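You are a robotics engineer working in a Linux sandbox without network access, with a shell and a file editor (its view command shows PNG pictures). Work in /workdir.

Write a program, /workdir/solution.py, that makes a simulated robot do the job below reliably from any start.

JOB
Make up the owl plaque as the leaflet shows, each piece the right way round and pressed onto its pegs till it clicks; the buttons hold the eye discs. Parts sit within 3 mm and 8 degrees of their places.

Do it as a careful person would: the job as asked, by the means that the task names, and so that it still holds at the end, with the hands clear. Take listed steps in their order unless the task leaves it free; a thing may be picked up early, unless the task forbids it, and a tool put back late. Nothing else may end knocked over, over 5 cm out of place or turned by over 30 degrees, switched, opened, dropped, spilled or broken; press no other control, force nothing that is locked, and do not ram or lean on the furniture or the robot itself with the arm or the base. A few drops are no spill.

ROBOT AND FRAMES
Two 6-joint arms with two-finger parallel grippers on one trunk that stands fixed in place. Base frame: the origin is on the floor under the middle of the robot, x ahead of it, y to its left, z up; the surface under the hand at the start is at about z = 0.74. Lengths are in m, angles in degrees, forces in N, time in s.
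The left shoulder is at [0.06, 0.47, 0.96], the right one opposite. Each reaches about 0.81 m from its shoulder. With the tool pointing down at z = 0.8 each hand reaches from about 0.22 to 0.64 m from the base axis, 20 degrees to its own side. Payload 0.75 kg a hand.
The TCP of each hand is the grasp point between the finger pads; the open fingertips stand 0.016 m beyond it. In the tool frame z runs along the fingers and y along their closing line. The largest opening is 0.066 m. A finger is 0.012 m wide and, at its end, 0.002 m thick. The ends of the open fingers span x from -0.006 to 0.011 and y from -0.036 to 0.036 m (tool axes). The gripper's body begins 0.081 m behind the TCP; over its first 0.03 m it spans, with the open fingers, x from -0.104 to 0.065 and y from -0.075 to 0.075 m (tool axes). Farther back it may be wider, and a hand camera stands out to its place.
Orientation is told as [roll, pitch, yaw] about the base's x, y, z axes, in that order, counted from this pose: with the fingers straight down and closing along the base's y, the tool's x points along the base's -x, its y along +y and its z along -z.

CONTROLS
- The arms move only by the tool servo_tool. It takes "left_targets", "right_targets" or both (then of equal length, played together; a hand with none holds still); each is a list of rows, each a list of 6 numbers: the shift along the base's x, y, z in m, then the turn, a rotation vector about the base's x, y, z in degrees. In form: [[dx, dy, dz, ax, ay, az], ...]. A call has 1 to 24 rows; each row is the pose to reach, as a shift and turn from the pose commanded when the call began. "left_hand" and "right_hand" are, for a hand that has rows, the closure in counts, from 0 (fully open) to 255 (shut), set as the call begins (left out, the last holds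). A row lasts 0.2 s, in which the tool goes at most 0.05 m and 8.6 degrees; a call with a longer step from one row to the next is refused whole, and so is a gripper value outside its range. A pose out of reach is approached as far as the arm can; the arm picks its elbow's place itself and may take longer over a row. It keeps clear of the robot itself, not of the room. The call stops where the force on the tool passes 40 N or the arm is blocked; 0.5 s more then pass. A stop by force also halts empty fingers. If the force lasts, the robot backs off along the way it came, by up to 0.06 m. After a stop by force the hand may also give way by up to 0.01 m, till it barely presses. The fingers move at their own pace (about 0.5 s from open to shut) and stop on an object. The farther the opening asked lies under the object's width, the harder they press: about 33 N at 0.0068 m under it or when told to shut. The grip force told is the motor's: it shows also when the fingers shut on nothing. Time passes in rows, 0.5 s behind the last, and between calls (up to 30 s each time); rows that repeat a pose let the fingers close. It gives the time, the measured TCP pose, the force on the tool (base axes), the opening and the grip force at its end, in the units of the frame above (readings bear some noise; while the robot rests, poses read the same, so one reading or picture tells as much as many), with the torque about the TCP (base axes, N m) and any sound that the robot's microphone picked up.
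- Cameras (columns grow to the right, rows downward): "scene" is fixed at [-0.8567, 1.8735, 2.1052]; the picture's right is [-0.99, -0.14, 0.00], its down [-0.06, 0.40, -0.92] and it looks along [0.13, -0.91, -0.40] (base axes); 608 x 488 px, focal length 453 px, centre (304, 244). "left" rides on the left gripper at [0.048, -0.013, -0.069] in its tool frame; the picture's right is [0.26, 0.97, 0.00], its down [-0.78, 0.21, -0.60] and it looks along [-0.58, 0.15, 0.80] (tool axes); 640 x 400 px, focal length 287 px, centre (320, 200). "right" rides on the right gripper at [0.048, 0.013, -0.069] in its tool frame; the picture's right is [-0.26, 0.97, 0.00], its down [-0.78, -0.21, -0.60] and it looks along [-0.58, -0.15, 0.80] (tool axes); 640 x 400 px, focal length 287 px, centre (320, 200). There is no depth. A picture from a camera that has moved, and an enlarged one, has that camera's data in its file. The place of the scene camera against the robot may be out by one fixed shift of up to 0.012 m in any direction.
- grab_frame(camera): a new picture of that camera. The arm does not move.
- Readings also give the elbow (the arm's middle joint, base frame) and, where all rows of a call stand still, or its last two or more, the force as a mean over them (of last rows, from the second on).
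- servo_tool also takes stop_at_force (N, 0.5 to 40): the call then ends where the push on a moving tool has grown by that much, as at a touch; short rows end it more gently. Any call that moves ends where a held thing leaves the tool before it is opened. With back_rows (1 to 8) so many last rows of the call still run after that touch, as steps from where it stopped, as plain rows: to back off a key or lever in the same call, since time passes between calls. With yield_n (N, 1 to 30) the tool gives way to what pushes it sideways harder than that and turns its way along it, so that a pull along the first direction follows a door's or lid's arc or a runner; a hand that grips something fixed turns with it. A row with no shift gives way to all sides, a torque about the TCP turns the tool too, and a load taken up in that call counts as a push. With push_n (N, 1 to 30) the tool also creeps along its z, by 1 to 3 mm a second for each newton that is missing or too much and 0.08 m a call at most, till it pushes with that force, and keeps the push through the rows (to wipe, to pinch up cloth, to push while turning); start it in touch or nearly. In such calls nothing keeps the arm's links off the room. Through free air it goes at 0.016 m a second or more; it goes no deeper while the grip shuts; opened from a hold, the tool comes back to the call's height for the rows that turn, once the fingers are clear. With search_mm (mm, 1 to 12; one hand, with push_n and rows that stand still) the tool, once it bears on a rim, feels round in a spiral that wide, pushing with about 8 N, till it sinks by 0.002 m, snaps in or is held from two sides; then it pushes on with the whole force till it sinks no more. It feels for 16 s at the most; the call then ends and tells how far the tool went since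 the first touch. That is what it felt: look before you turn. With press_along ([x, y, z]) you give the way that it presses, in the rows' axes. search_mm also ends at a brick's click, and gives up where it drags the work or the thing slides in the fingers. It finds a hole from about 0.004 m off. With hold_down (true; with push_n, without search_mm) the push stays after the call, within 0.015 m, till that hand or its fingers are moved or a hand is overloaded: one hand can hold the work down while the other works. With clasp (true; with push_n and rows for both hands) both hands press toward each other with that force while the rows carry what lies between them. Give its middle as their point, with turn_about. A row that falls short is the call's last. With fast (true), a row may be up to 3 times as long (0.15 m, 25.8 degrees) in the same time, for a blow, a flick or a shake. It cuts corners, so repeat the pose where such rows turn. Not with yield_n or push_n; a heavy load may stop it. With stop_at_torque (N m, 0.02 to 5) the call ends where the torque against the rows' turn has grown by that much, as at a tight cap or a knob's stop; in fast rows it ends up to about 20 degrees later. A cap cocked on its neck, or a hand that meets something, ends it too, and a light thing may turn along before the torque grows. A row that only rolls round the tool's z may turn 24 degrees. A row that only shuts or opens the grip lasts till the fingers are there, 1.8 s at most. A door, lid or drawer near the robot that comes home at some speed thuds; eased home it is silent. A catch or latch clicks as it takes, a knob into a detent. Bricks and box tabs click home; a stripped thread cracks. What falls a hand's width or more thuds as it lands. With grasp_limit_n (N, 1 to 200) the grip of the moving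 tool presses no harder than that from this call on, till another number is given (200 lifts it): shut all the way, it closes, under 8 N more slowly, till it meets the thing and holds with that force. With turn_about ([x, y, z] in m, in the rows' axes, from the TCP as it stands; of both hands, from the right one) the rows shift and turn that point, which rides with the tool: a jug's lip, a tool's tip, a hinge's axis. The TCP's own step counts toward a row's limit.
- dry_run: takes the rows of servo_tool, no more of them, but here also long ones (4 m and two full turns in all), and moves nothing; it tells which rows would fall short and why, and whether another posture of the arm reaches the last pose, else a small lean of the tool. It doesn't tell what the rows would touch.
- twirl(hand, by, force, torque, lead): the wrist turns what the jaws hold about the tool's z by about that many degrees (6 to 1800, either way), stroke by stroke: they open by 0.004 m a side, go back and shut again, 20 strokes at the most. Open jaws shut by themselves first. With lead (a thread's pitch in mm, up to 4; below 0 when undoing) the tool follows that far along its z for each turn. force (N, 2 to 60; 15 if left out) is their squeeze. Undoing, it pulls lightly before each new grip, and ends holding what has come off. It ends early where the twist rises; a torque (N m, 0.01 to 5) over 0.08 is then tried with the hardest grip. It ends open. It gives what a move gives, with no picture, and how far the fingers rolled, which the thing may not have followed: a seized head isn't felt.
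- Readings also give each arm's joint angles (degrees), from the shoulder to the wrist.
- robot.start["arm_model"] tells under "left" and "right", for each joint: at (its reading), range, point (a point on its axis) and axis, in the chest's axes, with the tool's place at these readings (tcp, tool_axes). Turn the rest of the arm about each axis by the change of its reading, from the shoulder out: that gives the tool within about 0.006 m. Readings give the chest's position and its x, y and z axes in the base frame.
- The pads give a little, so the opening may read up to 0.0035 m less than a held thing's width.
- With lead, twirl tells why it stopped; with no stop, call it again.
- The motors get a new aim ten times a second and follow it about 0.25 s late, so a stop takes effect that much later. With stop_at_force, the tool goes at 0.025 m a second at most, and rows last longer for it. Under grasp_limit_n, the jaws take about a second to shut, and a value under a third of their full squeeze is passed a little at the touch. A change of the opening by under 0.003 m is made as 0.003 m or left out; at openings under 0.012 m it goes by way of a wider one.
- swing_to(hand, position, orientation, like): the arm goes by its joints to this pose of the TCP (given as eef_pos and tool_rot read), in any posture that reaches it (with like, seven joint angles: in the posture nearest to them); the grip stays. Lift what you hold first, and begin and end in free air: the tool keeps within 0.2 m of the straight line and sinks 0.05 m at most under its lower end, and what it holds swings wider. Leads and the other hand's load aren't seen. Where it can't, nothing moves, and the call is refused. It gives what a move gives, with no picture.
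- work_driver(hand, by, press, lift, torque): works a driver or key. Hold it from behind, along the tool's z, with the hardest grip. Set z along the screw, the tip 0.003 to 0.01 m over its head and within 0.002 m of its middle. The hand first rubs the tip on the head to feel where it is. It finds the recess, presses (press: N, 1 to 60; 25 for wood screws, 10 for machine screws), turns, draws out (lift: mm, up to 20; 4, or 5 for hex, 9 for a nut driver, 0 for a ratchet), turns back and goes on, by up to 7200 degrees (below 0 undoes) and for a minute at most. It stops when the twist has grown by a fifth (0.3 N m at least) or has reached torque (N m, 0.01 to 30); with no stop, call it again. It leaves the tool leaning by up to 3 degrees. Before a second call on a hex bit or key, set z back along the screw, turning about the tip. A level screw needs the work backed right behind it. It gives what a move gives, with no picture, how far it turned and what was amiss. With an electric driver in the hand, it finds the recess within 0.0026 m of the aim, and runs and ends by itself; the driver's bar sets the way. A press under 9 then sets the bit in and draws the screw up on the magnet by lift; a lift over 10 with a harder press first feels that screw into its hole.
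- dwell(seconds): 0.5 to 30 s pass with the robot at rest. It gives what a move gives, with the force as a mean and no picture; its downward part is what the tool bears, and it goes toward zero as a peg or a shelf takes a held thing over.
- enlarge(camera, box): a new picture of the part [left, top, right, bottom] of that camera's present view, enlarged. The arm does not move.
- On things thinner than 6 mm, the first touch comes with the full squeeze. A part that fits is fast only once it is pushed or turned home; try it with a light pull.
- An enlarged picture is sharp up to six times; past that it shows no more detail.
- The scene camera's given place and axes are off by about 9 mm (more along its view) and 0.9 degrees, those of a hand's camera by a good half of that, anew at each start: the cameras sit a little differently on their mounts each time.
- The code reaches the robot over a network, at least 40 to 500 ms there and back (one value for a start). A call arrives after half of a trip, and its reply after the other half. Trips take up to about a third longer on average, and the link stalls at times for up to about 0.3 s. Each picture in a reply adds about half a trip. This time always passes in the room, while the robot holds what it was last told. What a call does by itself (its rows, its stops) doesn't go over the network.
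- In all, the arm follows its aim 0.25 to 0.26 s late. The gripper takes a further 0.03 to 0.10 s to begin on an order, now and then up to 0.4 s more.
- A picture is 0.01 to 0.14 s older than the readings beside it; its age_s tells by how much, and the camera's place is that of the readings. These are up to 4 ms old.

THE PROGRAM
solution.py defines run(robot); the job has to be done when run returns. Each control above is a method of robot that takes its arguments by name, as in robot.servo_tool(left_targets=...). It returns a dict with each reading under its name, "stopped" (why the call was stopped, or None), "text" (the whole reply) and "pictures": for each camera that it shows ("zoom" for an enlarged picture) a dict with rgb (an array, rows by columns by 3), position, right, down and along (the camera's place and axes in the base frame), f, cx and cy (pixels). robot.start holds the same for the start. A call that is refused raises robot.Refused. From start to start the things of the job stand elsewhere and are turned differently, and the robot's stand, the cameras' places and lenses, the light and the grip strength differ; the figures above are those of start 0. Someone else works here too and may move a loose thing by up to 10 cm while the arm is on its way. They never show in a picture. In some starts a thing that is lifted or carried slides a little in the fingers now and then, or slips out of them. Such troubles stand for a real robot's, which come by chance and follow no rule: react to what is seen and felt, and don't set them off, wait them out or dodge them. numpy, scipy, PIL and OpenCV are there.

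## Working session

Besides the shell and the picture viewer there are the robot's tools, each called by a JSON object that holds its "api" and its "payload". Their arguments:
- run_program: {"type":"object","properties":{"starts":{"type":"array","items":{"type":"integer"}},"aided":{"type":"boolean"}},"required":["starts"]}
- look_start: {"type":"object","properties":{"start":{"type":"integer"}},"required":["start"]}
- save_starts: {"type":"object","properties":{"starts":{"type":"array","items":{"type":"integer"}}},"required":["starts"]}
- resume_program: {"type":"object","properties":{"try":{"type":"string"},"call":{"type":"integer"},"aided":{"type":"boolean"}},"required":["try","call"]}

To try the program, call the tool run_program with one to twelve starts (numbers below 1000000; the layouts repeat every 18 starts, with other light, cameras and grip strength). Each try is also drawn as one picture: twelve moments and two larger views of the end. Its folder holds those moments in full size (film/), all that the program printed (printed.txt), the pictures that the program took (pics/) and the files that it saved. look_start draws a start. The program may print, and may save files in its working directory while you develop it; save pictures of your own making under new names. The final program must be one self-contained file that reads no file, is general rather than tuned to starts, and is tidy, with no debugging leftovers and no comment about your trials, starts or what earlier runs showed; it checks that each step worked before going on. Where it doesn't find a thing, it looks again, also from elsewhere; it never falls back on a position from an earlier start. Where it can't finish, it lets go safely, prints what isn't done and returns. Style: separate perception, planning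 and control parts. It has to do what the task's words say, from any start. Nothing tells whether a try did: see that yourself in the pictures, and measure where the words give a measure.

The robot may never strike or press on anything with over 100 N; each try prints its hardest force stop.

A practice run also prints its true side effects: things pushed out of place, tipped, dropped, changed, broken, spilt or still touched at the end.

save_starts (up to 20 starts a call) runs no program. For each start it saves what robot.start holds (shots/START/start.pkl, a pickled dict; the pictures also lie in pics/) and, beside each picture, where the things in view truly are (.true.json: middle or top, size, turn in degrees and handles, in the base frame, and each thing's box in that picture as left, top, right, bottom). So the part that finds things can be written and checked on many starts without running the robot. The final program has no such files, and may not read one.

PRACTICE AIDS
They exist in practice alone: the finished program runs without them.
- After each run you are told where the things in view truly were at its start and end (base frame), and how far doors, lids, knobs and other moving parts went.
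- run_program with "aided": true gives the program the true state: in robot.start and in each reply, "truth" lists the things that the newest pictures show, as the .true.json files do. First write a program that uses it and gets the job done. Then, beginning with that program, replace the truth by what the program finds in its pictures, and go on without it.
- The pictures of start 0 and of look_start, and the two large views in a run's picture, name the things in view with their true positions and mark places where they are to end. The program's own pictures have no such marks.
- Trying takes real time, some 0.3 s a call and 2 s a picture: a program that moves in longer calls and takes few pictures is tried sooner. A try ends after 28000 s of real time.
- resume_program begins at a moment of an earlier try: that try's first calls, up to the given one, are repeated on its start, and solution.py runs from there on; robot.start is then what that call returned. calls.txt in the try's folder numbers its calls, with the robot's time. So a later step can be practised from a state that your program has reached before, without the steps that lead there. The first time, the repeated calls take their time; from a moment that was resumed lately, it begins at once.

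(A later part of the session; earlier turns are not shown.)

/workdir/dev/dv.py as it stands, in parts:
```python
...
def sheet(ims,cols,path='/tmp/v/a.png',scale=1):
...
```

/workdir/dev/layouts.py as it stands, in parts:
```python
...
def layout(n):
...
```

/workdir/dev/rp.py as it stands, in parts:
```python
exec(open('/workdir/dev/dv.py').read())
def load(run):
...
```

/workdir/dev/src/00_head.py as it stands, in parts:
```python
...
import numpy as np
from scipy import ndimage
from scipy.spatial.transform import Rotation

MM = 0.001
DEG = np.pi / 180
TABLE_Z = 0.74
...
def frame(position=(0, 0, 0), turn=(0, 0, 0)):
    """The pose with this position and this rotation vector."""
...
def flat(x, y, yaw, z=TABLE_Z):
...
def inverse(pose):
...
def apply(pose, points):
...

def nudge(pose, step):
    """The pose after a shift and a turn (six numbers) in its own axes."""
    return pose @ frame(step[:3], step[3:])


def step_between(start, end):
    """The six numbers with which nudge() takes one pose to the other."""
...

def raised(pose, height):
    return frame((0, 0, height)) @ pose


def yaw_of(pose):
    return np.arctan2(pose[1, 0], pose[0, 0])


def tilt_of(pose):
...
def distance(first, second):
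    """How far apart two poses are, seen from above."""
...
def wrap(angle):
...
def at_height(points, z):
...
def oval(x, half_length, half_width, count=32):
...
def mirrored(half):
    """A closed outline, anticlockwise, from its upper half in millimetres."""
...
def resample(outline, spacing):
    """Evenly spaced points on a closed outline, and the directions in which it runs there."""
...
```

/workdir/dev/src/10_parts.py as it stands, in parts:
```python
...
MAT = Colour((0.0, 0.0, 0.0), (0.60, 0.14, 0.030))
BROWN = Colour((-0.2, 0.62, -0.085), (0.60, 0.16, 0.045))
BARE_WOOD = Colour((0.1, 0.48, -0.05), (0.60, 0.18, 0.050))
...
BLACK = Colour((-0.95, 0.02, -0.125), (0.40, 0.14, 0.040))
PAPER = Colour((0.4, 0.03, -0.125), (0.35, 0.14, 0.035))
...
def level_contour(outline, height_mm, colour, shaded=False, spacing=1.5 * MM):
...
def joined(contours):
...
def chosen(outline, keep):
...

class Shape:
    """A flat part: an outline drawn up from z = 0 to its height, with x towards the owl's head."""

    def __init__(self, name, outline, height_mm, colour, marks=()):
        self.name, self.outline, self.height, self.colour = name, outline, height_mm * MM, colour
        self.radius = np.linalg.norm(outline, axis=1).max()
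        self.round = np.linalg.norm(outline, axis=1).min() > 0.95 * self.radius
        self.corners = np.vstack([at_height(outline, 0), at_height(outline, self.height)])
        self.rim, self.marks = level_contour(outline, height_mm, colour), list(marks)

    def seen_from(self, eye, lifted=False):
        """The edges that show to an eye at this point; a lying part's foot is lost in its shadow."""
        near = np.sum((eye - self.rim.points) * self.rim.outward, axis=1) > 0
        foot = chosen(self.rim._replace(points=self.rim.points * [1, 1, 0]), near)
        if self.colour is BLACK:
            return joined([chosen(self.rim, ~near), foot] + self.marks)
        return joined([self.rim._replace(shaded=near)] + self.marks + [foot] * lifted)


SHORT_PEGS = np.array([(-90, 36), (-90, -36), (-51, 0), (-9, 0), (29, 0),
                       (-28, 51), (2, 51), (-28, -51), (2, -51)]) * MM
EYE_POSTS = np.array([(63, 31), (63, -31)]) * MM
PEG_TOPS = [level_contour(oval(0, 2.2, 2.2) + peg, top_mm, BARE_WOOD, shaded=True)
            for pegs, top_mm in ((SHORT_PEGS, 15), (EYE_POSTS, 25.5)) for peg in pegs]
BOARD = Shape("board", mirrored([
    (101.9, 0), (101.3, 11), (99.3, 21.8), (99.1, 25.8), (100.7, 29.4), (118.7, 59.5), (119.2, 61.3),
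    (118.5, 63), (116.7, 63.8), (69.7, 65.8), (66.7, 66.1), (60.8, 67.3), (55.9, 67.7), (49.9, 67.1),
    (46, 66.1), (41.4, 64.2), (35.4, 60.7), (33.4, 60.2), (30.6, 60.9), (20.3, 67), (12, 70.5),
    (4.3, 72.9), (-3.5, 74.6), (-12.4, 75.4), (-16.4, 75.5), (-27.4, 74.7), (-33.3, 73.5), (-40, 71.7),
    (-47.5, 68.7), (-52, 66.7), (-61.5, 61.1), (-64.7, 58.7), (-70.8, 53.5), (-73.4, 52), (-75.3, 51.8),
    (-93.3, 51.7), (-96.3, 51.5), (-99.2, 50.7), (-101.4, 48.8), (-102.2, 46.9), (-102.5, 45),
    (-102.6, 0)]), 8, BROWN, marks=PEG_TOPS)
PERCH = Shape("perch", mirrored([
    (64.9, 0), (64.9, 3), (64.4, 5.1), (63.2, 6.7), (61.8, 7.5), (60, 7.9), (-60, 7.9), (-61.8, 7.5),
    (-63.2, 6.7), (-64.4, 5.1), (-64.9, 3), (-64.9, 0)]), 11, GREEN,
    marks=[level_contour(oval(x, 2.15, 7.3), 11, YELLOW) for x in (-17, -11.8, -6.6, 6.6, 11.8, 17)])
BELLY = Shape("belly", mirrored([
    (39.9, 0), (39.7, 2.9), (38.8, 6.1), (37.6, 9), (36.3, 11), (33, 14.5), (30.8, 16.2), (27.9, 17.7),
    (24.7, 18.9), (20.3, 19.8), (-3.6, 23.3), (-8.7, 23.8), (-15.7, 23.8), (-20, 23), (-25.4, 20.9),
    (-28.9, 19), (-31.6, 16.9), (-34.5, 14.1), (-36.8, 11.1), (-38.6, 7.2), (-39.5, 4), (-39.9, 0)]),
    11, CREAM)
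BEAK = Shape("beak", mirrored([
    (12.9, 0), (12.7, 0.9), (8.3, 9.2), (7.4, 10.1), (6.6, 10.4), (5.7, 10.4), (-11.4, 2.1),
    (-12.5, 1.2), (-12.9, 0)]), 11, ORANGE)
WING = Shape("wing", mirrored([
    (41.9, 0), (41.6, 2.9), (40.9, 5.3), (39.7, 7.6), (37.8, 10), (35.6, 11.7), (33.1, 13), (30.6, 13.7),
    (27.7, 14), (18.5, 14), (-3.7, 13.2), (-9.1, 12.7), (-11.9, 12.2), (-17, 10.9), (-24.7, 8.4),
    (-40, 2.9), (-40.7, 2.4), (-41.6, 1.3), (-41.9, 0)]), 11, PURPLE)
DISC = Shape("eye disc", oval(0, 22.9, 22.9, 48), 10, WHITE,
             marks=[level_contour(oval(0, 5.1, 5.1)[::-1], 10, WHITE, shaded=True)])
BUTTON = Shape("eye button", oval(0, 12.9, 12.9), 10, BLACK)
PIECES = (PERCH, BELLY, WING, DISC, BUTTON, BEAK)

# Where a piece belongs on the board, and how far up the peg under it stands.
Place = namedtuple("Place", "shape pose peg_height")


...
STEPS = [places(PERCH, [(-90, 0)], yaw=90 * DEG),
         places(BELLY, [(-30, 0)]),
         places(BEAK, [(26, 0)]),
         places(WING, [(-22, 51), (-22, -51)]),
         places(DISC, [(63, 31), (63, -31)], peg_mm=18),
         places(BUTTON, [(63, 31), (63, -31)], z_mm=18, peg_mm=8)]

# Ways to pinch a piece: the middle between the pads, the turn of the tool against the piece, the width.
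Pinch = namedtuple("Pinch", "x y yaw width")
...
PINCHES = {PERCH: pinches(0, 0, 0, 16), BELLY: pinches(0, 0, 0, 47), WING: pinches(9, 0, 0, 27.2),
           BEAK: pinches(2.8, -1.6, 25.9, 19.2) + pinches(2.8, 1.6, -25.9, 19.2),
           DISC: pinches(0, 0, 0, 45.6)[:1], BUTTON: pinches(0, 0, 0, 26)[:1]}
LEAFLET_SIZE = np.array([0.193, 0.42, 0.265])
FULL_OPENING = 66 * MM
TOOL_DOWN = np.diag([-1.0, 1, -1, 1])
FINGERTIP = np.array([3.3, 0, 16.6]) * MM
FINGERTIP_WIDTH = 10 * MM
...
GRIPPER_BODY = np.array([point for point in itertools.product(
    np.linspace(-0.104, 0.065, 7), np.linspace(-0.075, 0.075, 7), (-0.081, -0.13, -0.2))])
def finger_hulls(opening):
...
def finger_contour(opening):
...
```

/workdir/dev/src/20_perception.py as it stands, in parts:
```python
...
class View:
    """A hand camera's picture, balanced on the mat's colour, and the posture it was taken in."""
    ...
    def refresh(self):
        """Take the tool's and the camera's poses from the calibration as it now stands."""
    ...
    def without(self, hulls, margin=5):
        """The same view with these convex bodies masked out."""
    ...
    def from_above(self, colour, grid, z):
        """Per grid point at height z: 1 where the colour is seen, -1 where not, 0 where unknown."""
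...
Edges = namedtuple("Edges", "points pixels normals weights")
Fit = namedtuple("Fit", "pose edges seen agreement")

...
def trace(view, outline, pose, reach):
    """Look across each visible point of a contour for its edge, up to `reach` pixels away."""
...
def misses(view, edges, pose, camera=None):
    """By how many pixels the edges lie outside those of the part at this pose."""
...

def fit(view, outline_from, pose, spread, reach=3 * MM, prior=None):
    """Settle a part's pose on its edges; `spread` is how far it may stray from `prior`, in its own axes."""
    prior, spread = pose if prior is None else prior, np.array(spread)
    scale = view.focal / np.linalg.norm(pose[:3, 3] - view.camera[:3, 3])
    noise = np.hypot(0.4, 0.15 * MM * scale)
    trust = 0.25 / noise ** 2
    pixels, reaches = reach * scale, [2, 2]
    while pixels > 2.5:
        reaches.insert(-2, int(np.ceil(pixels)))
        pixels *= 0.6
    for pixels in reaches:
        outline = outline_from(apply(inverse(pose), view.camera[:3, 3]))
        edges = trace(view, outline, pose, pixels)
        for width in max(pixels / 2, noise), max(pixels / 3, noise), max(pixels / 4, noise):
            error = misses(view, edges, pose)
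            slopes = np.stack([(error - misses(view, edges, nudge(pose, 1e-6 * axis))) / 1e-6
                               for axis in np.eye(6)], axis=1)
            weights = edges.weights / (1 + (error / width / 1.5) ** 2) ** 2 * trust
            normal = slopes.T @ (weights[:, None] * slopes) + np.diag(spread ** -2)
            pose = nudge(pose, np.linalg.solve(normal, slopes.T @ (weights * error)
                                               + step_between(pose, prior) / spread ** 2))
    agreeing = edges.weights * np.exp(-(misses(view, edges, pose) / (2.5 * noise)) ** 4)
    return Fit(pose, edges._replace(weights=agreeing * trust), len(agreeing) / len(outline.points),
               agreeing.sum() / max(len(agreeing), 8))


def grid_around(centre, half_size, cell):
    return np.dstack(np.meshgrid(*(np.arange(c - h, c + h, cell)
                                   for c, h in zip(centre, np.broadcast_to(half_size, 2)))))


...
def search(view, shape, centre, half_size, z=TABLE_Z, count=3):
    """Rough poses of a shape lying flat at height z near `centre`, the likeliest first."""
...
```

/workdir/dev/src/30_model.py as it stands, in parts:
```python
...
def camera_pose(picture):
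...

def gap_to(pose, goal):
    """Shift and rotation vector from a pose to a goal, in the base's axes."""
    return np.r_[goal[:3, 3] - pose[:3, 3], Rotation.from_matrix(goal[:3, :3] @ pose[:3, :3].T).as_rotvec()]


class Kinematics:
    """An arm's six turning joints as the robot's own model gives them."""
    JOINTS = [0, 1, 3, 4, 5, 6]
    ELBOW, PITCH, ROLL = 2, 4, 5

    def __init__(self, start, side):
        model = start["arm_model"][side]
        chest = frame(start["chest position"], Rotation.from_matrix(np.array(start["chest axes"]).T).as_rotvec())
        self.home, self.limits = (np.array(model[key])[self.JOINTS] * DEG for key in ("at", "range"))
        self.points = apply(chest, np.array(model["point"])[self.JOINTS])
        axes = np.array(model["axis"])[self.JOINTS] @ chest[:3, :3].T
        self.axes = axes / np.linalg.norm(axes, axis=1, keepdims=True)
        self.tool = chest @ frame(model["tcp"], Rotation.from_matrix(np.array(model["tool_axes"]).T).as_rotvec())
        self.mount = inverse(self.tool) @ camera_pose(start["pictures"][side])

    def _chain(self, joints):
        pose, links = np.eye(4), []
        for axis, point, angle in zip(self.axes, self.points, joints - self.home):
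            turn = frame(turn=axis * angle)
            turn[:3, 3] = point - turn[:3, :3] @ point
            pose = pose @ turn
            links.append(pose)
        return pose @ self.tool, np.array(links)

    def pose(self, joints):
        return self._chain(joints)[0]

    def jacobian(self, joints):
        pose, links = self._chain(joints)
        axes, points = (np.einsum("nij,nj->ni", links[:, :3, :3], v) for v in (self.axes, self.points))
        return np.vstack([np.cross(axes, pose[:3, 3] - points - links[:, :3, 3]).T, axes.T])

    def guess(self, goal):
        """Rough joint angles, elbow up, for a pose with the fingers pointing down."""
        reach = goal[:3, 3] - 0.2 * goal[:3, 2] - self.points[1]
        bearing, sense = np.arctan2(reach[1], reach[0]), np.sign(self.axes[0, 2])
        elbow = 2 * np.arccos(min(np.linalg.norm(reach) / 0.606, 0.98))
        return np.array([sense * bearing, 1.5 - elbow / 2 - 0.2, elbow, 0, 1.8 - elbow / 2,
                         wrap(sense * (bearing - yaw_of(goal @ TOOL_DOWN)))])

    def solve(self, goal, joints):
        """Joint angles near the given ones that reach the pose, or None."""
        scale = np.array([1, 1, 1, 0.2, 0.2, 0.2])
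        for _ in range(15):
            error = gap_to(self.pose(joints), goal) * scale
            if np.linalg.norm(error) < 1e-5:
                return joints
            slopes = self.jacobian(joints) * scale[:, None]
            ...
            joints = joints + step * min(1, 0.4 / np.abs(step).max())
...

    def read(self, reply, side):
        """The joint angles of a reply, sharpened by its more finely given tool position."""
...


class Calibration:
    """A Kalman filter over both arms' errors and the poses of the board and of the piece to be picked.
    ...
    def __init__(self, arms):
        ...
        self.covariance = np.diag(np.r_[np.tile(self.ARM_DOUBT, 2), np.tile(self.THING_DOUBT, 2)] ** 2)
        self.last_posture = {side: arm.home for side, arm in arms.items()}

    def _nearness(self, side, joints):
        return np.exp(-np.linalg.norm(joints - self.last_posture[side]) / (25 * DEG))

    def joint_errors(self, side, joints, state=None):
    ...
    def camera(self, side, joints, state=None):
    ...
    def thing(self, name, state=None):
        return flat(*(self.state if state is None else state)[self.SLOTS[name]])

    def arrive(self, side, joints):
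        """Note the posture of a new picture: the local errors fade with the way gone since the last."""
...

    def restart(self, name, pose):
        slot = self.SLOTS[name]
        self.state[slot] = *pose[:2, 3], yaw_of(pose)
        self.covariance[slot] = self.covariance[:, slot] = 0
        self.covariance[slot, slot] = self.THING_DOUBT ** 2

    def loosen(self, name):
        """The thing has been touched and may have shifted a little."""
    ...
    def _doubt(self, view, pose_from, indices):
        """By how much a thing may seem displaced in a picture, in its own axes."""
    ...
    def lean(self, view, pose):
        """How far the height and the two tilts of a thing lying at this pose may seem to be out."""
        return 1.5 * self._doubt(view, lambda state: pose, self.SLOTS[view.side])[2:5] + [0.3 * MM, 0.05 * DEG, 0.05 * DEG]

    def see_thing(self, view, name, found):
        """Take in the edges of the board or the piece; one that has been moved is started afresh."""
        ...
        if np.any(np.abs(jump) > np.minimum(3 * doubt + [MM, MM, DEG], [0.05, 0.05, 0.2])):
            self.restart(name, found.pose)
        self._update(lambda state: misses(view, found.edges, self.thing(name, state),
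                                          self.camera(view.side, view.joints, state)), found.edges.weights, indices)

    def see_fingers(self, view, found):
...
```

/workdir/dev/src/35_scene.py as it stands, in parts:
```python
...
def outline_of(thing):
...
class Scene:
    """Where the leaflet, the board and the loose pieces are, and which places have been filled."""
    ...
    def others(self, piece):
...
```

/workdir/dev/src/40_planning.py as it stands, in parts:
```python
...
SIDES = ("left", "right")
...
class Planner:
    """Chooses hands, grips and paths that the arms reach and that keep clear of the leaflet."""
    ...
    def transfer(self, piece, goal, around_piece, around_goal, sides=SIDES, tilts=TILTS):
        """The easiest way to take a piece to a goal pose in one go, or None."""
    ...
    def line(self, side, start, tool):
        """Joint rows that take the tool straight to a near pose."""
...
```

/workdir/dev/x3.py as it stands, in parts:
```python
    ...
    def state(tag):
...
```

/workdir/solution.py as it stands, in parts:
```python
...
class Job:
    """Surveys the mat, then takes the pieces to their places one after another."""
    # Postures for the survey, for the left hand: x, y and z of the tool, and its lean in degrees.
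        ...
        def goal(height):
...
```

```bash
cd /workdir; cat dev/layouts.py; time python dev/layouts.py 2>&1 | cut -c1-250
```

```text
NAMES={'owl back board':BOARD,'owl perch':PERCH,'owl belly':BELLY,'owl beak':BEAK,'owl wing':WING,'eye disc':DISC,'eye button':BUTTON}
def truth_thing(t):
    sh=NAMES[t['name']]; T=flat(*t['centre'][:2],(t['yaw']+(0 if sh is PERCH else 90))*DEG,t['foot_top_z'][0])
    return Thing(sh,T@frame((-.0084,0,0)) if sh is BOARD else T)
def layout(n):
    out=[]; leaf=None
    for s in range(n,54,18):
        for f in glob.glob(f'/workdir/shots/{s}/pics/*.true.json'):
            for t in json.load(open(f))['things']:
                if t['name']=='owl leaflet': leaf=flat(*t['centre'][:2],(t['yaw']+90)*DEG)@frame((-.0965,0,0)); leafyaw=t['yaw']
                if t['name'] in NAMES:
                    th=truth_thing(t)
                    if not any(o.shape is th.shape and distance(o.pose,th.pose)<.01 for o in out): out.append(th)
    return out,leaf
Traceback (most recent call last):
  File "/workdir/dev/layouts.py", line 1, in <module>
    NAMES={'owl back board':BOARD,'owl perch':PERCH,'owl belly':BELLY,'owl beak':BEAK,'owl wing':WING,'eye disc':DISC,'eye button':BUTTON}
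                            ^^^^^
NameError: name 'BOARD' is not defined
real	0m0.055s
user	0m0.039s
sys	0m0.011s
```

```bash
cd /workdir; cat > /tmp/t10.py <<'E'
exec(open('dev/dv.py').read()); exec(open('dev/layouts.py').read())
ims=[]
for n in range(18):
    things,leaf=layout(n); im=np.full((230,400,3),235,np.uint8)
    px=lambda p:np.int32(np.c_[200-p[:,1]*400,300-p[:,0]*400])
    for t in things:
        cv2.polylines(im,[px(outline_of(t))],True,(0,0,0)); 
        if not t.shape.round: cv2.line(im,*map(tuple,px(apply(t.pose,[(0,0,0),(t.shape.radius,0,0)])).tolist()),(255,0,0))
    if leaf is not None: cv2.polylines(im,[px(apply(leaf,[(0,-.21,0),(0,.21,0),(.19,.21,0),(.19,-.21,0)]))],True,(0,0,255))
    cv2.putText(im,f'{n} ({len(things)})',(5,15),0,.5,(0,0,0)); cv2.rectangle(im,(0,0),(399,229),(0,0,0)); ims.append(im)
sheet(ims,4)
E
python /tmp/t10.py
```

```text
(no output)
```

View /tmp/v/a.png

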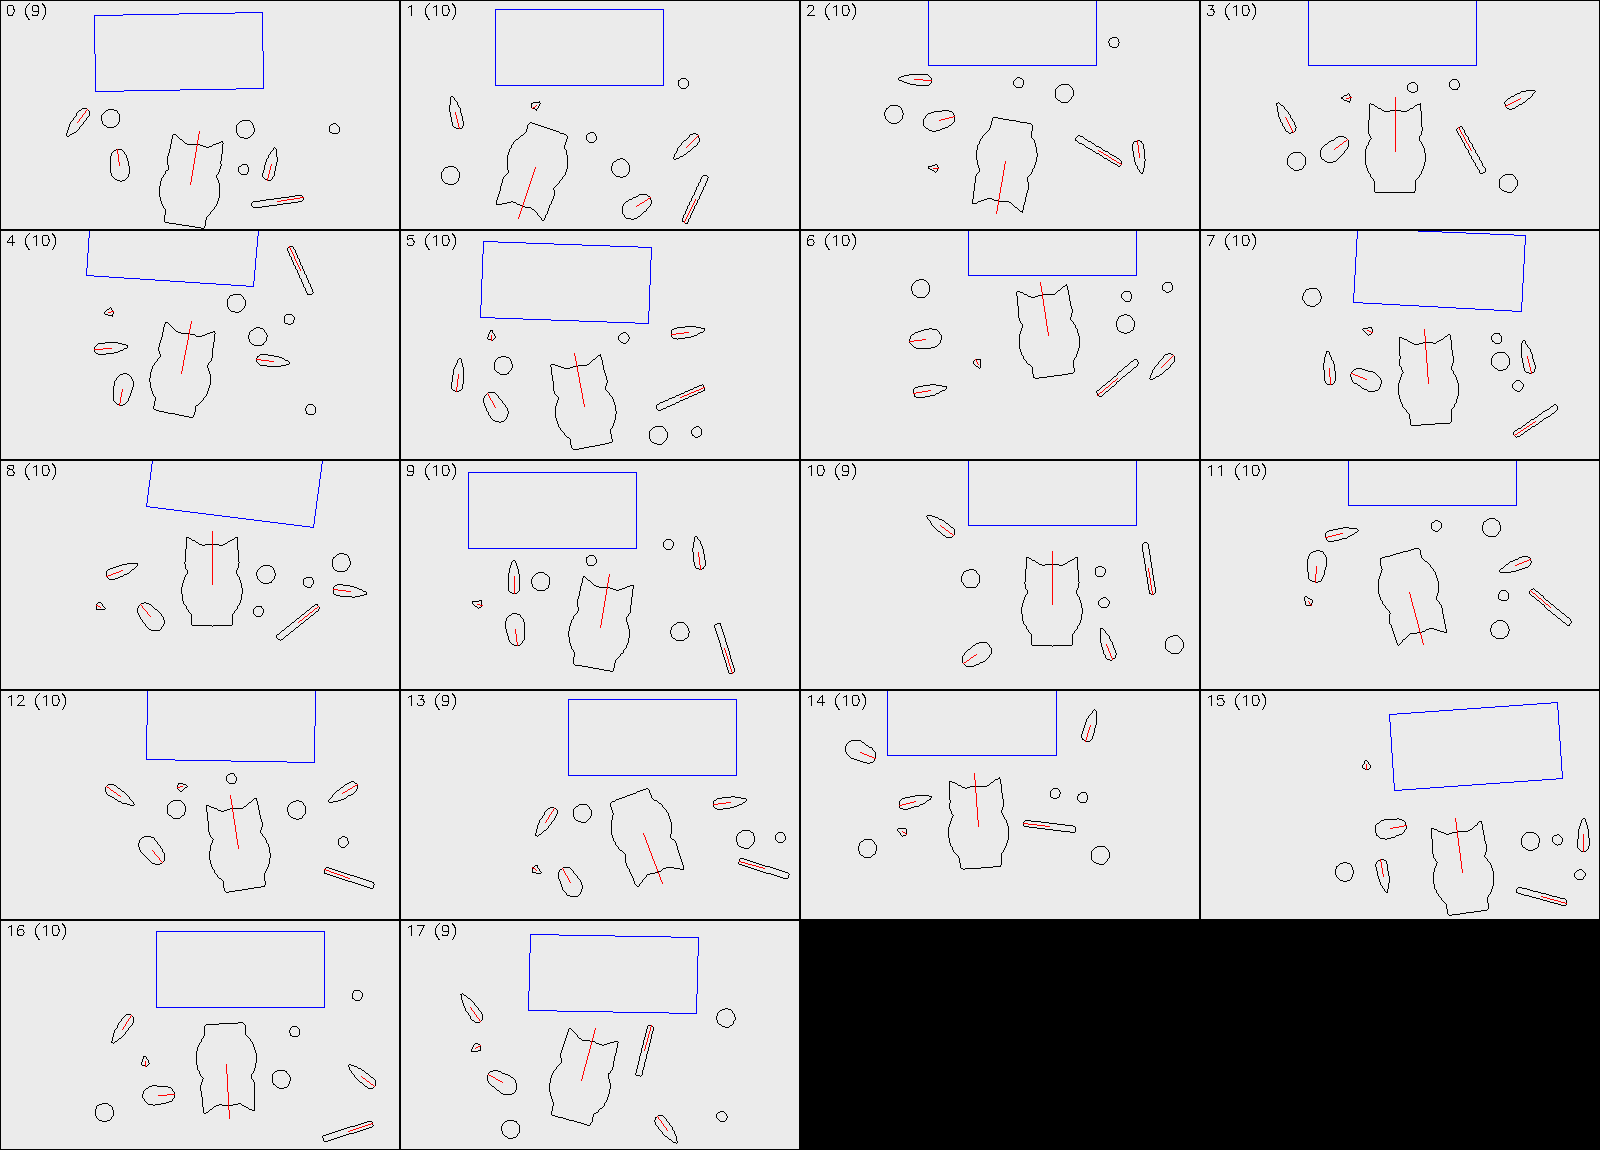

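```bash
cd /workdir; cat > /tmp/t11.py <<'E'
exec(open('dev/dv.py').read()); exec(open('dev/layouts.py').read())
for n in range(18):
    things,leaf=layout(n); st=pickle.load(open(f'shots/{n}/start.pkl','rb'))
    cal=Calibration({s:Kinematics(st,s) for s in SIDES}); sc=Scene(cal); pl=Planner(cal,sc); sc.leaflet=leaf; pl.leaflet_margin=8*MM
    board=[t for t in things if t.shape is BOARD][0]; cal.restart('board',board.pose); sc.loose=[t for t in things if t is not board]
    t0=time.time(); out=[]
    for step in STEPS:
        ps=[t for t in sc.loose if t.shape is step[0].shape]
        for p in ps:
            o=[]
            for place in step:
                m=pl.transfer(p,sc.board@place.pose,sc.others(p)+[board],[])
                o.append('--' if m is None else f'{m.side[0]}{m.cost:.1f}/{m.tilt/DEG:.0f}')
            out.append(p.shape.name[-4:]+':'+','.join(o))
    print(n,' '.join(out),'%.1fs'%(time.time()-t0))
E
python /tmp/t11.py
```

```text
0 erch:r0.1/0 elly:l0.1/0 wing:l0.3/-8,l0.3/-8 wing:r2.3/16,r0.2/0 disc:l0.1/0,l0.3/-8 disc:r0.8/8,r0.0/0 tton:r0.7/8,r0.0/0 tton:r0.7/8,r0.0/0 7.1s
1 erch:-- elly:l0.7/8 beak:l1.2/0 wing:l0.1/0,l0.1/0 wing:--,-- disc:l0.0/0,l0.0/0 disc:l0.7/8,l0.7/8 tton:r2.4/24,-- tton:l0.3/-8,l0.3/-8 13.5s
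2 erch:r0.4/8 elly:l0.7/8 beak:l0.2/0 wing:--,l1.3/0 wing:r0.1/0,r1.6/16 disc:l0.1/0,l0.0/0 disc:r0.3/0,r0.3/-8 tton:r2.3/24,r2.4/24 tton:r2.5/24,r2.5/24 9.5s
3 erch:r0.0/0 elly:l0.1/0 beak:l0.6/-8 wing:l0.2/0,l1.2/16 wing:r2.8/24,r0.2/0 disc:l0.3/-8,l1.2/16 disc:r1.8/24,r0.6/8 tton:r1.9/24,r0.9/8 tton:r2.4/24,r2.3/24 16.6s
4 erch:r2.6/-24 elly:l0.2/0 beak:l0.4/-8 wing:l0.2/0,l0.4/8 wing:--,r0.5/0 disc:r3.6/32,r2.2/24 disc:r3.3/32,r1.1/16 tton:r3.1/32,r0.9/16 tton:r3.2/32,r1.0/16 20.5s
5 erch:r0.1/0 elly:l0.2/0 beak:l0.7/0 wing:l0.1/0,l0.2/0 wing:r1.6/16,r0.3/0 disc:l0.0/0,l0.2/0 disc:r1.9/24,r0.5/8 tton:r1.8/24,r0.4/-8 tton:r2.0/24,r1.1/16 9.5s
6 erch:r0.1/0 elly:-- beak:r2.6/-24 wing:--,-- wing:r0.4/-8,r0.1/0 disc:--,-- disc:r1.5/16,r0.7/8 tton:r1.5/-16,r0.8/8 tton:r1.5/16,r0.7/-8 14.6s
7 erch:r0.1/0 elly:r2.7/-24 beak:-- wing:l0.5/8,-- wing:r0.1/0,r0.1/0 disc:l1.6/16,l4.1/32 disc:r0.3/-8,r0.0/0 tton:r0.3/-8,r0.0/0 tton:r0.3/-8,r0.1/0 8.6s
8 erch:r0.1/0 elly:l2.1/16 beak:l2.2/24 wing:l0.6/8,-- wing:r2.2/24,r0.1/0 disc:r2.1/24,r0.9/16 disc:r2.1/24,r0.9/16 tton:r2.0/24,r0.8/16 tton:r2.0/24,r0.8/16 12.1s
9 erch:r0.0/0 elly:l0.2/0 beak:l0.4/8 wing:l0.2/0,l0.8/-8 wing:r1.6/8,r0.1/0 disc:l0.3/-8,l1.0/16 disc:r0.8/8,r0.0/0 tton:l2.7/24,l2.7/24 tton:r0.9/8,r0.4/8 9.6s
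10 erch:r0.0/0 elly:r0.5/8 wing:--,-- wing:r0.2/0,r0.2/0 disc:r3.6/32,r3.5/32 disc:r0.0/0,r0.0/0 tton:r0.0/0,r0.0/0 tton:r0.0/0,r0.0/0 7.7s
11 erch:-- elly:-- beak:l1.3/16 wing:--,l1.2/16 wing:r0.3/0,r1.5/16 disc:r0.4/8,r0.5/-8 disc:r0.0/0,r0.1/0 tton:r2.3/24,r2.3/24 tton:r0.0/0,r0.0/0 9.3s
12 erch:r0.1/0 elly:r3.5/32 beak:-- wing:l1.6/8,-- wing:r0.1/0,r0.1/0 disc:l1.9/24,r2.9/24 disc:r0.0/0,r0.0/0 tton:r0.0/0,r0.0/0 tton:r1.4/16,r1.3/16 10.8s
13 erch:r0.9/-8 elly:r0.7/8 beak:-- wing:--,-- wing:r0.2/0,r0.2/0 disc:r2.0/24,l1.8/16 disc:r0.0/0,r0.0/0 tton:r0.0/0,r0.0/0 7.4s
14 erch:r0.5/8 elly:l1.4/0 beak:l0.4/8 wing:l0.2/0,l0.6/8 wing:--,-- disc:l0.3/-8,l0.9/16 disc:--,r2.1/24 tton:--,r2.1/24 tton:--,r2.1/24 16.8s
15 erch:r0.1/0 elly:r1.3/16 beak:-- wing:r0.5/8,r0.5/-8 wing:r0.1/0,r0.1/0 disc:r2.5/24,r2.5/24 disc:r0.0/0,r0.0/0 tton:r0.0/0,r0.0/0 tton:r0.0/0,r0.0/0 6.4s
16 erch:r1.2/8 elly:r1.9/24 beak:l1.7/16 wing:--,l2.8/8 wing:r0.1/0,r0.5/-8 disc:l1.8/16,l0.3/-8 disc:r0.0/0,r0.0/0 tton:r0.3/0,r0.3/0 tton:r0.1/0,r0.1/0 6.3s
17 erch:r0.4/-8 elly:l0.1/0 beak:l0.1/0 wing:l0.2/0,l0.2/0 wing:--,r0.1/0 disc:r2.1/24,r0.6/8 disc:l0.1/0,l0.4/-8 tton:r2.0/24,r0.4/-8 6.7s
```

```bash
cd /workdir; cp -r dev/src dev/src_ctx3; python - <<'E'
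exec(open('dev/dv.py').read())
import scipy; print(scipy.__version__, np.__version__, cv2.__version__, sys.version)
log=pickle.load(open('runs/016_start3/log.pkl','rb'))[0]
print({k:v for k,v in log[85][2].items() if k not in('truth',)})
st=pickle.load(open('runs/016_start3/start.pkl','rb')); print(st['arm_model']['left'])
o=BOARD.outline; n=len(o); t=np.roll(o,-1,0)-o; t/=np.linalg.norm(t,axis=1)[:,None]; nr=t[:,::-1]*[1,-1]; m=nr+np.roll(nr,1,0); m/=np.linalg.norm(m,axis=1)[:,None]
new=(o+0.55*MM*m)/MM; print(', '.join(f'({x:.1f}, {y:.1f})'.replace('.0,',',').replace('.0)',')') for x,y in new[:n//2+1]))
for t in json.load(open('shots/3/pics/000_right.true.json'))['things']+json.load(open('shots/3/pics/000_left.true.json'))['things']: print(t)
E
```

```text
1.16.1 2.3.5 4.12.0 3.13.15 (main, Aug  5 2026, 12:25:43) [GCC 15.3.0]
{'stopped': None, 'text': "clock: 160.9\nleft_eef_pos: [0.2914, 0.4585, 1.0079]\nleft_tool_rot: [-0.4, 0.1, 5.7]\nleft_contact_force: [0.8, 0.5, 0.4]\nleft_mean force: [0.05, 0.43, -0.33]\nleft_torque: [-0.03, -0.01, 0.01]\nleft_gripper_width: 0.066\nleft_gripper_force: 0.0\nleft_joint angles: [2.5, -23.2, 0.0, 123.1, 0.4, 80.2, 8.1]\nleft_elbow: [-0.0042, 0.4729, 1.2589]\nright_eef_pos: [0.2757, 0.0298, 0.7653]\nright_tool_rot: [-2.6, -2.2, 88.7]\nright_contact_force: [-1.7, -3.8, 20.0]\nright_mean force: [-2.56, -5.96, 22.54]\nright_torque: [-0.16, -0.02, 0.0]\nright_gripper_width: 0.015\nright_gripper_force: 32.7\nright_joint angles: [67.3, 50.4, 0.0, 67.6, -2.0, 59.1, -20.4]\nright_elbow: [0.164, -0.2221, 1.1049]\nright joints allow a turn about the tool's z of: [190.0, -150.0]\nchest position: [-0.0, 0.0001, 0.96]\nchest axes: [[1.0, 0.0, 0.0001], [0.0, 1.0, -0.0001], [-0.0001, 0.0001, 1.0]]\nheard: snap", 'clock': 160.9, 'left_eef_pos': [0.2914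, 0.4585, 1.0079], 'left_tool_rot': [-0.4, 0.1, 5.7], 'left_contact_force': [0.8, 0.5, 0.4], 'left_mean force': [0.05, 0.43, -0.33], 'left_torque': [-0.03, -0.01, 0.01], 'left_gripper_width': 0.066, 'left_gripper_force': 0.0, 'left_joint angles': [2.5, -23.2, 0.0, 123.1, 0.4, 80.2, 8.1], 'left_elbow': [-0.0042, 0.4729, 1.2589], 'right_eef_pos': [0.2757, 0.0298, 0.7653], 'right_tool_rot': [-2.6, -2.2, 88.7], 'right_contact_force': [-1.7, -3.8, 20.0], 'right_mean force': [-2.56, -5.96, 22.54], 'right_torque': [-0.16, -0.02, 0.0], 'right_gripper_width': 0.015, 'right_gripper_force': 32.7, 'right_joint angles': [67.3, 50.4, 0.0, 67.6, -2.0, 59.1, -20.4], 'right_elbow': [0.164, -0.2221, 1.1049], "right joints allow a turn about the tool's z of": [190.0, -150.0], 'chest position': [-0.0, 0.0001, 0.96], 'chest axes': [[1.0, 0.0, 0.0001], [0.0, 1.0, -0.0001], [-0.0001, 0.0001, 1.0]], 'heard': 'snap'}
{'at': [50.32, 7.58, 0.0, 81.5, 0.04, 91.9, 50.11], 'range': [[-175.0, 175.0], [-104.0, 70.0], [0.0, 0.0], [2.0, 178.0], [-175.0, 175.0], [-105.0, 126.0], [-175.0, 175.0]], 'point': [[0.06, 0.47, -0.048], [0.06, 0.47, 0.0], [0.06, 0.47, 0.0], [0.1229, 0.3941, 0.2895], [0.2506, 0.2402, 0.2928], [0.3145, 0.1633, 0.2944], [0.3133, 0.1646, 0.1897]], 'axis': [[0.0, 0.0, -1.0], [0.7696, 0.6385, 0.0], [0.0, 0.0, 0.0], [0.7696, 0.6385, 0.0], [-0.6384, 0.7695, -0.0162], [0.7696, 0.6385, -0.0007], [0.0114, -0.0126, 0.9999]], 'slides': [False, False, False, False, False, False, False], 'tcp': [0.3123, 0.1658, 0.0947], 'tool_axes': [[-0.9999, 0.0028, 0.0107], [0.0029, 0.9999, 0.0126], [-0.0106, 0.0126, -0.9999]]}
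(102.5, 0), (101.8, 11.1), (99.8, 21.9), (99.6, 25.7), (101.2, 29.1), (119.2, 59.3), (119.7, 61.3), (118.9, 63.4), (116.8, 64.3), (69.7, 66.3), (66.8, 66.6), (60.9, 67.8), (55.9, 68.2), (49.8, 67.6), (45.8, 66.6), (41.2, 64.7), (35.2, 61.2), (33.4, 60.8), (30.8, 61.4), (20.5, 67.5), (12.2, 71), (4.4, 73.4), (-3.4, 75.1), (-12.4, 75.9), (-16.4, 76), (-27.5, 75.2), (-33.4, 74), (-40.2, 72.2), (-47.7, 69.2), (-52.3, 67.2), (-61.8, 61.6), (-65, 59.1), (-71.1, 53.9), (-73.6, 52.5), (-75.3, 52.3), (-93.3, 52.2), (-96.4, 52), (-99.5, 51.2), (-101.8, 49.1), (-102.7, 47.1), (-103, 45), (-103.1, 0)
{'name': 'owl back board', 'centre': [0.38, 0.012, 0.753], 'size': [0.152, 0.223, 0.026], 'yaw': -90.0, 'tilt': 0, 'foot_top_z': [0.74, 0.766], 'box': [371, 13, 492, 192]}
{'name': 'eye disc', 'centre': [0.347, 0.258, 0.745], 'size': [0.046, 0.045, 0.01], 'yaw': -118.0, 'tilt': 0, 'foot_top_z': [0.74, 0.75], 'box': [621, 29, 640, 68]}
{'name': 'eye disc', 'centre': [0.292, -0.271, 0.745], 'size': [0.046, 0.045, 0.01], 'yaw': 53.0, 'tilt': 0, 'foot_top_z': [0.74, 0.75], 'box': [197, 76, 233, 112]}
{'name': 'owl perch', 'centre': [0.375, -0.178, 0.745], 'size': [0.13, 0.016, 0.011], 'yaw': 29.0, 'tilt': 0, 'foot_top_z': [0.74, 0.751], 'box': [260, 101, 328, 171]}
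{'name': 'owl belly', 'centre': [0.377, 0.163, 0.745], 'size': [0.048, 0.08, 0.011], 'yaw': -141.0, 'tilt': 0, 'foot_top_z': [0.74, 0.751], 'box': [518, 59, 590, 119]}
{'name': 'owl beak', 'centre': [0.505, 0.134, 0.745], 'size': [0.021, 0.026, 0.011], 'yaw': -177.0, 'tilt': 0, 'foot_top_z': [0.74, 0.751]}
{'name': 'owl wing', 'centre': [0.456, 0.287, 0.745], 'size': [0.028, 0.084, 0.011], 'yaw': 118.0, 'tilt': 0, 'foot_top_z': [0.74, 0.751], 'box': [621, 103, 640, 149]}
{'name': 'owl wing', 'centre': [0.504, -0.301, 0.745], 'size': [0.028, 0.084, 0.011], 'yaw': 28.0, 'tilt': 0, 'foot_top_z': [0.74, 0.751], 'box': [232, 202, 268, 231]}
{'name': 'eye button', 'centre': [0.538, -0.136, 0.745], 'size': [0.026, 0.026, 0.01], 'yaw': -1.0, 'tilt': 0, 'foot_top_z': [0.74, 0.75], 'box': [336, 213, 351, 228]}
{'name': 'eye button', 'centre': [0.531, -0.032, 0.745], 'size': [0.026, 0.026, 0.01], 'yaw': -179.0, 'tilt': 0, 'foot_top_z': [0.74, 0.75], 'box': [395, 201, 412, 216]}
{'name': 'owl back board', 'centre': [0.38, 0.012, 0.753], 'size': [0.152, 0.223, 0.026], 'yaw': -90.0, 'tilt': 0, 'foot_top_z': [0.74, 0.766], 'box': [122, 0, 255, 166]}
{'name': 'eye disc', 'centre': [0.347, 0.258, 0.745], 'size': [0.046, 0.045, 0.01], 'yaw': -118.0, 'tilt': 0, 'foot_top_z': [0.74, 0.75], 'box': [371, 66, 408, 106]}
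{'name': 'eye disc', 'centre': [0.292, -0.271, 0.745], 'size': [0.046, 0.045, 0.01], 'yaw': 53.0, 'tilt': 0, 'foot_top_z': [0.74, 0.75]}
{'name': 'owl perch', 'centre': [0.375, -0.178, 0.745], 'size': [0.13, 0.016, 0.011], 'yaw': 29.0, 'tilt': 0, 'foot_top_z': [0.74, 0.751], 'box': [0, 6, 78, 104]}
{'name': 'owl belly', 'centre': [0.377, 0.163, 0.745], 'size': [0.048, 0.08, 0.011], 'yaw': -141.0, 'tilt': 0, 'foot_top_z': [0.74, 0.751], 'box': [284, 72, 342, 122]}
{'name': 'owl beak', 'centre': [0.505, 0.134, 0.745], 'size': [0.021, 0.026, 0.011], 'yaw': -177.0, 'tilt': 0, 'foot_top_z': [0.74, 0.751], 'box': [273, 170, 290, 185]}
{'name': 'owl wing', 'centre': [0.456, 0.287, 0.745], 'size': [0.028, 0.084, 0.011], 'yaw': 118.0, 'tilt': 0, 'foot_top_z': [0.74, 0.751], 'box': [372, 138, 396, 188]}
{'name': 'owl wing', 'centre': [0.504, -0.301, 0.745], 'size': [0.028, 0.084, 0.011], 'yaw': 28.0, 'tilt': 0, 'foot_top_z': [0.74, 0.751]}
{'name': 'eye button', 'centre': [0.538, -0.136, 0.745], 'size': [0.026, 0.026, 0.01], 'yaw': -1.0, 'tilt': 0, 'foot_top_z': [0.74, 0.75]}
{'name': 'eye button', 'centre': [0.531, -0.032, 0.745], 'size': [0.026, 0.026, 0.01], 'yaw': -179.0, 'tilt': 0, 'foot_top_z': [0.74, 0.75]}
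```

```bash
cd /workdir/dev/src; python - <<'E'
import re
p='00_head.py'; s=open(p).read()
s=s.replace("from scipy import ndimage\n","from scipy import ndimage\nfrom scipy.spatial import KDTree\n")
s=s.replace('''def nudge(pose, step):''','''def apply_each(poses, points):
    """Every point in every pose: the poses' leading axes, then the points'."""
    return points @ np.swapaxes(poses[..., :3, :3], -1, -2) + poses[..., None, :3, 3]


def nudge(pose, step):''')
s=s.replace('''def raised(pose, height):
    return frame((0, 0, height)) @ pose


def yaw_of(pose):
    return np.arctan2(pose[1, 0], pose[0, 0])
''','''def gap_to(poses, goals):
    """Shifts and rotation vectors from poses to goals, in the base's axes."""
    turns = goals[..., :3, :3] @ np.swapaxes(poses[..., :3, :3], -1, -2)
    axes = (turns[..., [2, 0, 1], [1, 2, 0]] - turns[..., [1, 2, 0], [2, 0, 1]]) / 2
    sines, cosines = np.linalg.norm(axes, axis=-1), (np.trace(turns, axis1=-2, axis2=-1) - 1) / 2
    angles = np.arctan2(sines, cosines) / np.maximum(sines, 1e-12)
    return np.concatenate([(goals - poses)[..., :3, 3], axes * angles[..., None]], axis=-1)


def raised(pose, height):
    return frame((0, 0, height)) @ pose


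def turned(pose, turn):
    return pose @ frame(turn=(0, 0, turn))


def yaw_of(pose):
    return np.arctan2(pose[..., 1, 0], pose[..., 0, 0])
''')
open(p,'w').write(s)

p='10_parts.py'; s=open(p).read()
a=s.index('class Shape:'); b=s.index('PERCH = Shape(')
s=s[:a]+'''class Shape:
    """A flat part: an outline drawn up from z = 0 to its height, with x towards the owl's head."""
    CHAMFER_MM = 0.7

    def __init__(self, name, outline, height_mm, colour, marks=()):
        self.name, self.outline, self.height, self.colour = name, outline, height_mm * MM, colour
        self.radius = np.linalg.norm(outline, axis=1).max()
        self.round = np.linalg.norm(outline, axis=1).min() > 0.95 * self.radius
        self.corners = np.vstack([at_height(outline, 0), at_height(outline, self.height)])
        self.rim, self.marks = level_contour(outline, height_mm - self.CHAMFER_MM, colour), list(marks)
        self._nearest = KDTree(self.rim.points[:, :2])

    def seen_from(self, eye, lifted=False):
        """The edges that show to an eye at this point; a lying part's foot is lost in its shadow."""
        near = np.sum((eye - self.rim.points) * self.rim.outward, axis=1) > 0
        foot = chosen(self.rim._replace(points=self.rim.points * [1, 1, 0]), near)
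        if self.colour is BLACK:
            return joined([chosen(self.rim, ~near), foot] + self.marks)
        bevel = near[:, None] * ([0, 0, 1] - self.rim.outward) * self.CHAMFER_MM * MM / 2
        return joined([self.rim._replace(points=self.rim.points + bevel, shaded=near)] + self.marks + [foot] * lifted)

    def room(self, points):
        """How far points lie beside the part (negative inside it), or twice as far as above it."""
        index = self._nearest.query(points[..., :2])[1]
        offsets = (points - self.rim.points[index]) * [1, 1, 0]
        beside = np.copysign(np.linalg.norm(offsets, axis=-1), np.sum(offsets * self.rim.outward[index], axis=-1))
        return np.maximum(beside, 2 * (points[..., 2] - self.height))


# A piece, or any other flat thing, at a pose.
Thing = namedtuple("Thing", "shape pose")

BOARD_MM, SHOULDER_MM = 9, 19
PEG, POST = Shape("peg", oval(0, 3, 3), 16, BARE_WOOD), Shape("post", oval(0, 4.5, 4.5), 26, BARE_WOOD)
SHORT_PEGS = [(-90, 36), (-90, -36), (-51, 0), (-9, 0), (29, 0), (-28, 51), (2, 51), (-28, -51), (2, -51)]
EYE_POSTS = [(63, 31), (63, -31)]
PEGS = [Thing(shape, flat(x * MM, y * MM, 0, 0)) for shape, spots in ((PEG, SHORT_PEGS), (POST, EYE_POSTS))
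        for x, y in spots]
PEG_TOPS = [level_contour(oval(0, 2.2, 2.2) + pose[:2, 3], shape.height / MM, BARE_WOOD, shaded=True)
            for shape, pose in PEGS]
BOARD = Shape("board", mirrored([
    (102.5, 0), (101.8, 11.1), (99.8, 21.9), (99.6, 25.7), (101.2, 29.1), (119.2, 59.3), (119.7, 61.3),
    (118.9, 63.4), (116.8, 64.3), (69.7, 66.3), (66.8, 66.6), (60.9, 67.8), (55.9, 68.2), (49.8, 67.6),
    (45.8, 66.6), (41.2, 64.7), (35.2, 61.2), (33.4, 60.8), (30.8, 61.4), (20.5, 67.5), (12.2, 71),
    (4.4, 73.4), (-3.4, 75.1), (-12.4, 75.9), (-16.4, 76), (-27.5, 75.2), (-33.4, 74), (-40.2, 72.2),
    (-47.7, 69.2), (-52.3, 67.2), (-61.8, 61.6), (-65, 59.1), (-71.1, 53.9), (-73.6, 52.5), (-75.3, 52.3),
    (-93.3, 52.2), (-96.4, 52), (-99.5, 51.2), (-101.8, 49.1), (-102.7, 47.1), (-103, 45),
    (-103.1, 0)]), BOARD_MM, BROWN, marks=PEG_TOPS)
'''+s[b:]
a=s.index('# Where a piece belongs'); b=s.index('# Ways to pinch')
s=s[:a]+'''

class Place:
    """Where a piece belongs on the board, how far up its pegs stand, and whether it clicks onto them."""

    def __init__(self, shape, x_mm, y_mm, z_mm=BOARD_MM, yaw=0, peg_mm=7, clicks=True):
        self.shape, self.pose = shape, flat(x_mm * MM, y_mm * MM, yaw, z_mm * MM)
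        self.peg_height, self.clicks = peg_mm * MM, clicks


STEPS = [[Place(PERCH, -90, 0, yaw=90 * DEG)],
         [Place(BELLY, -30, 0)],
         [Place(BEAK, 26, 0)],
         [Place(WING, -22, y) for y in (51, -51)],
         [Place(DISC, x, y, peg_mm=17, clicks=False) for x, y in EYE_POSTS],
         [Place(BUTTON, x, y, SHOULDER_MM) for x, y in EYE_POSTS]]
PLACES = [place for step in STEPS for place in step]

'''+s[b:]
s=s.replace("PIECES = (PERCH, BELLY, WING, DISC, BUTTON, BEAK)\n\n\n\n","PIECES = (PERCH, BELLY, WING, DISC, BUTTON, BEAK)\n\n\n")
open(p,'w').write(s)

p='20_perception.py'; s=open(p).read()
a=s.index('def fit(view'); b=s.index('def grid_around')
s=s[:a]+'''def fit(views, outline_from, pose, spread, reach=3 * MM, prior=None):
    """Settle a part's pose on its edges; `spread` is how far it may stray from `prior`, in its own axes."""
    prior, spread = pose if prior is None else prior, np.array(spread)
    scale = np.mean([view.focal / np.linalg.norm(pose[:3, 3] - view.camera[:3, 3]) for view in views])
    noise = np.hypot(0.4, 0.15 * MM * scale)
    trust = 0.25 / noise ** 2

    def all_misses(at):
        return np.concatenate([misses(view, edges, at) for view, edges in zip(views, traces)])

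    pixels, reaches = reach * scale, [2, 2]
    while pixels > 2.5:
        reaches.insert(-2, int(np.ceil(pixels)))
        pixels *= 0.6
    for pixels in reaches:
        outlines = [outline_from(apply(inverse(pose), view.camera[:3, 3])) for view in views]
        traces = [trace(view, outline, pose, pixels) for view, outline in zip(views, outlines)]
        strengths = np.concatenate([edges.weights for edges in traces])
        for width in max(pixels / 2, noise), max(pixels / 3, noise), max(pixels / 4, noise):
            error = all_misses(pose)
            slopes = np.stack([(error - all_misses(nudge(pose, 1e-6 * axis))) / 1e-6 for axis in np.eye(6)], axis=1)
            weights = strengths / (1 + (error / width / 1.5) ** 2) ** 2 * trust
            normal = slopes.T @ (weights[:, None] * slopes) + np.diag(spread ** -2)
            pose = nudge(pose, np.linalg.solve(normal, slopes.T @ (weights * error)
                                               + step_between(pose, prior) / spread ** 2))
    agreeing = strengths * np.exp(-(all_misses(pose) / (2.5 * noise)) ** 4)
    first = traces[0]._replace(weights=agreeing[:len(traces[0].weights)] * trust)
    return Fit(pose, first, len(agreeing) / sum(len(outline.points) for outline in outlines),
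               agreeing.sum() / max(len(agreeing), 8))


'''+s[b:]
s=s.replace('''Fit = namedtuple("Fit", "pose edges seen agreement")''','''# A fitted pose, its edges in the first view, the share of them in sight and the share of those that agree.
Fit = namedtuple("Fit", "pose edges seen agreement")''')
open(p,'w').write(s)
E
cat > 25_finding.py <<'E'
def convincing(found, seen=0.3):
    return bool(found is not None and found.seen >= seen and found.agreement >= 0.6)


def merit(found):
    return found.agreement * min(found.seen + 0.3, 1)


def lying_spread(shape, lean):
    """How freely a lying part is fitted; `lean` holds the doubts about its height and two tilts."""
    return np.r_[0.02, 0.02, lean, 1e-4 if shape.round else 0.3]


def find_all(view, shape, centre, half_size, lean, count=4):
    """The well-fitting poses of a shape that lies on the mat near `centre`, the best first."""
    reach = 12 * MM if shape is BOARD else 5 * MM
    fits = [fit([view], shape.seen_from, pose, lying_spread(shape, lean), reach)
            for pose in search(view, shape, centre, half_size, TABLE_Z, count)]
    return sorted(filter(convincing, fits), key=merit, reverse=True)


def track(view, shape, pose, lean, half_size):
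    """The shape where it is expected or, if it has been moved, within `half_size` of there."""
    found = fit([view], shape.seen_from, pose, lying_spread(shape, lean))
    if convincing(found, seen=0.1) and found.agreement > 0.8:
        return found
    fits = find_all(view, shape, pose[:2, 3], half_size, lean)
    return max(fits + [found] * convincing(found, seen=0.1),
               key=lambda other: other.agreement + 0.1 * (other is found), default=None)


def find_propped(views, shape, centre, half_size):
    """Poses of a piece that may lie at any height and tilt, fitted to several views at once, the best first."""
    starts = [pose for view in views for z in (0, 10 * MM, 20 * MM)
              for pose in search(view, shape, centre, half_size, TABLE_Z + z)]
    spread = [0.02, 0.02, 0.02, 0.4, 0.4, 1e-4 if shape.round else 0.4]
    fits = [fit(views, shape.seen_from, pose, spread, 8 * MM) for pose in starts]
    return sorted(filter(convincing, fits), key=merit, reverse=True)


def find_fingers(view, opening):
    outline = finger_contour(opening)
    starts = [(0, 0, 0), (6, 0, 0), (-6, 0, 0), (0, 6, 0), (0, -6, 0)]
    return max((fit([view], lambda eye: outline, view.tool @ frame(np.array(start) * MM),
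                    [6 * MM] * 3 + [0.5 * DEG] * 3, 8 * MM, view.tool) for start in starts), key=merit)


def find_leaflet(views):
    """The pose of the middle of the leaflet's foot, with x pointing away from the robot, or None."""
    cell, band = 4 * MM, 0.02
    grid = grid_around((0.6, 0), (0.3, 0.7), cell)
    paper, mat = (np.clip(sum(np.maximum(view.from_above(colour, grid, TABLE_Z), 0) for view in views), 0, 1)
                  for colour in (PAPER, MAT))
    window = grid_around((0, 0), (20.5 * cell, 64.5 * cell), cell) + cell / 2
    best = 0.25, None
    for yaw in np.arange(-20, 20.1, 1.5) * DEG:
        ahead, aside = np.moveaxis(window @ flat(0, 0, yaw)[:2, :2], -1, 0)
        within = np.abs(aside) < LEAFLET_SIZE[1] / 2
        sheet = within & (ahead > 0) & (ahead < band)
        around = (np.abs(aside) < LEAFLET_SIZE[1] / 2 + band) & (np.abs(ahead) < band) & ~sheet
        weights = np.float32(sheet / sheet.sum() - around / around.sum()) / 4
        score = cv2.filter2D(paper - mat, -1, weights, borderType=cv2.BORDER_CONSTANT)
        if score.max() > best[0]:
            best = score.max(), flat(*grid[np.unravel_index(score.argmax(), score.shape)], yaw)
    return best[1]


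E
python - <<'E'
p='30_model.py'; s=open(p).read()
a=s.index('def gap_to('); b=s.index('    def read(self')
s=s[:a]+'''class Kinematics:
    """An arm's six turning joints as the robot's own model gives them; works on stacks of poses too."""
    JOINTS = [0, 1, 3, 4, 5, 6]
    SHOULDER, ELBOW, PITCH, ROLL = 1, 2, 4, 5

    def __init__(self, start, side):
        model = start["arm_model"][side]
        chest = frame(start["chest position"], Rotation.from_matrix(np.array(start["chest axes"]).T).as_rotvec())
        self.home, self.limits = (np.array(model[key])[self.JOINTS] * DEG for key in ("at", "range"))
        self.points = apply(chest, np.array(model["point"])[self.JOINTS])
        axes = np.array(model["axis"])[self.JOINTS] @ chest[:3, :3].T
        self.axes = axes / np.linalg.norm(axes, axis=1, keepdims=True)
        self.twists = np.zeros((6, 4, 4))
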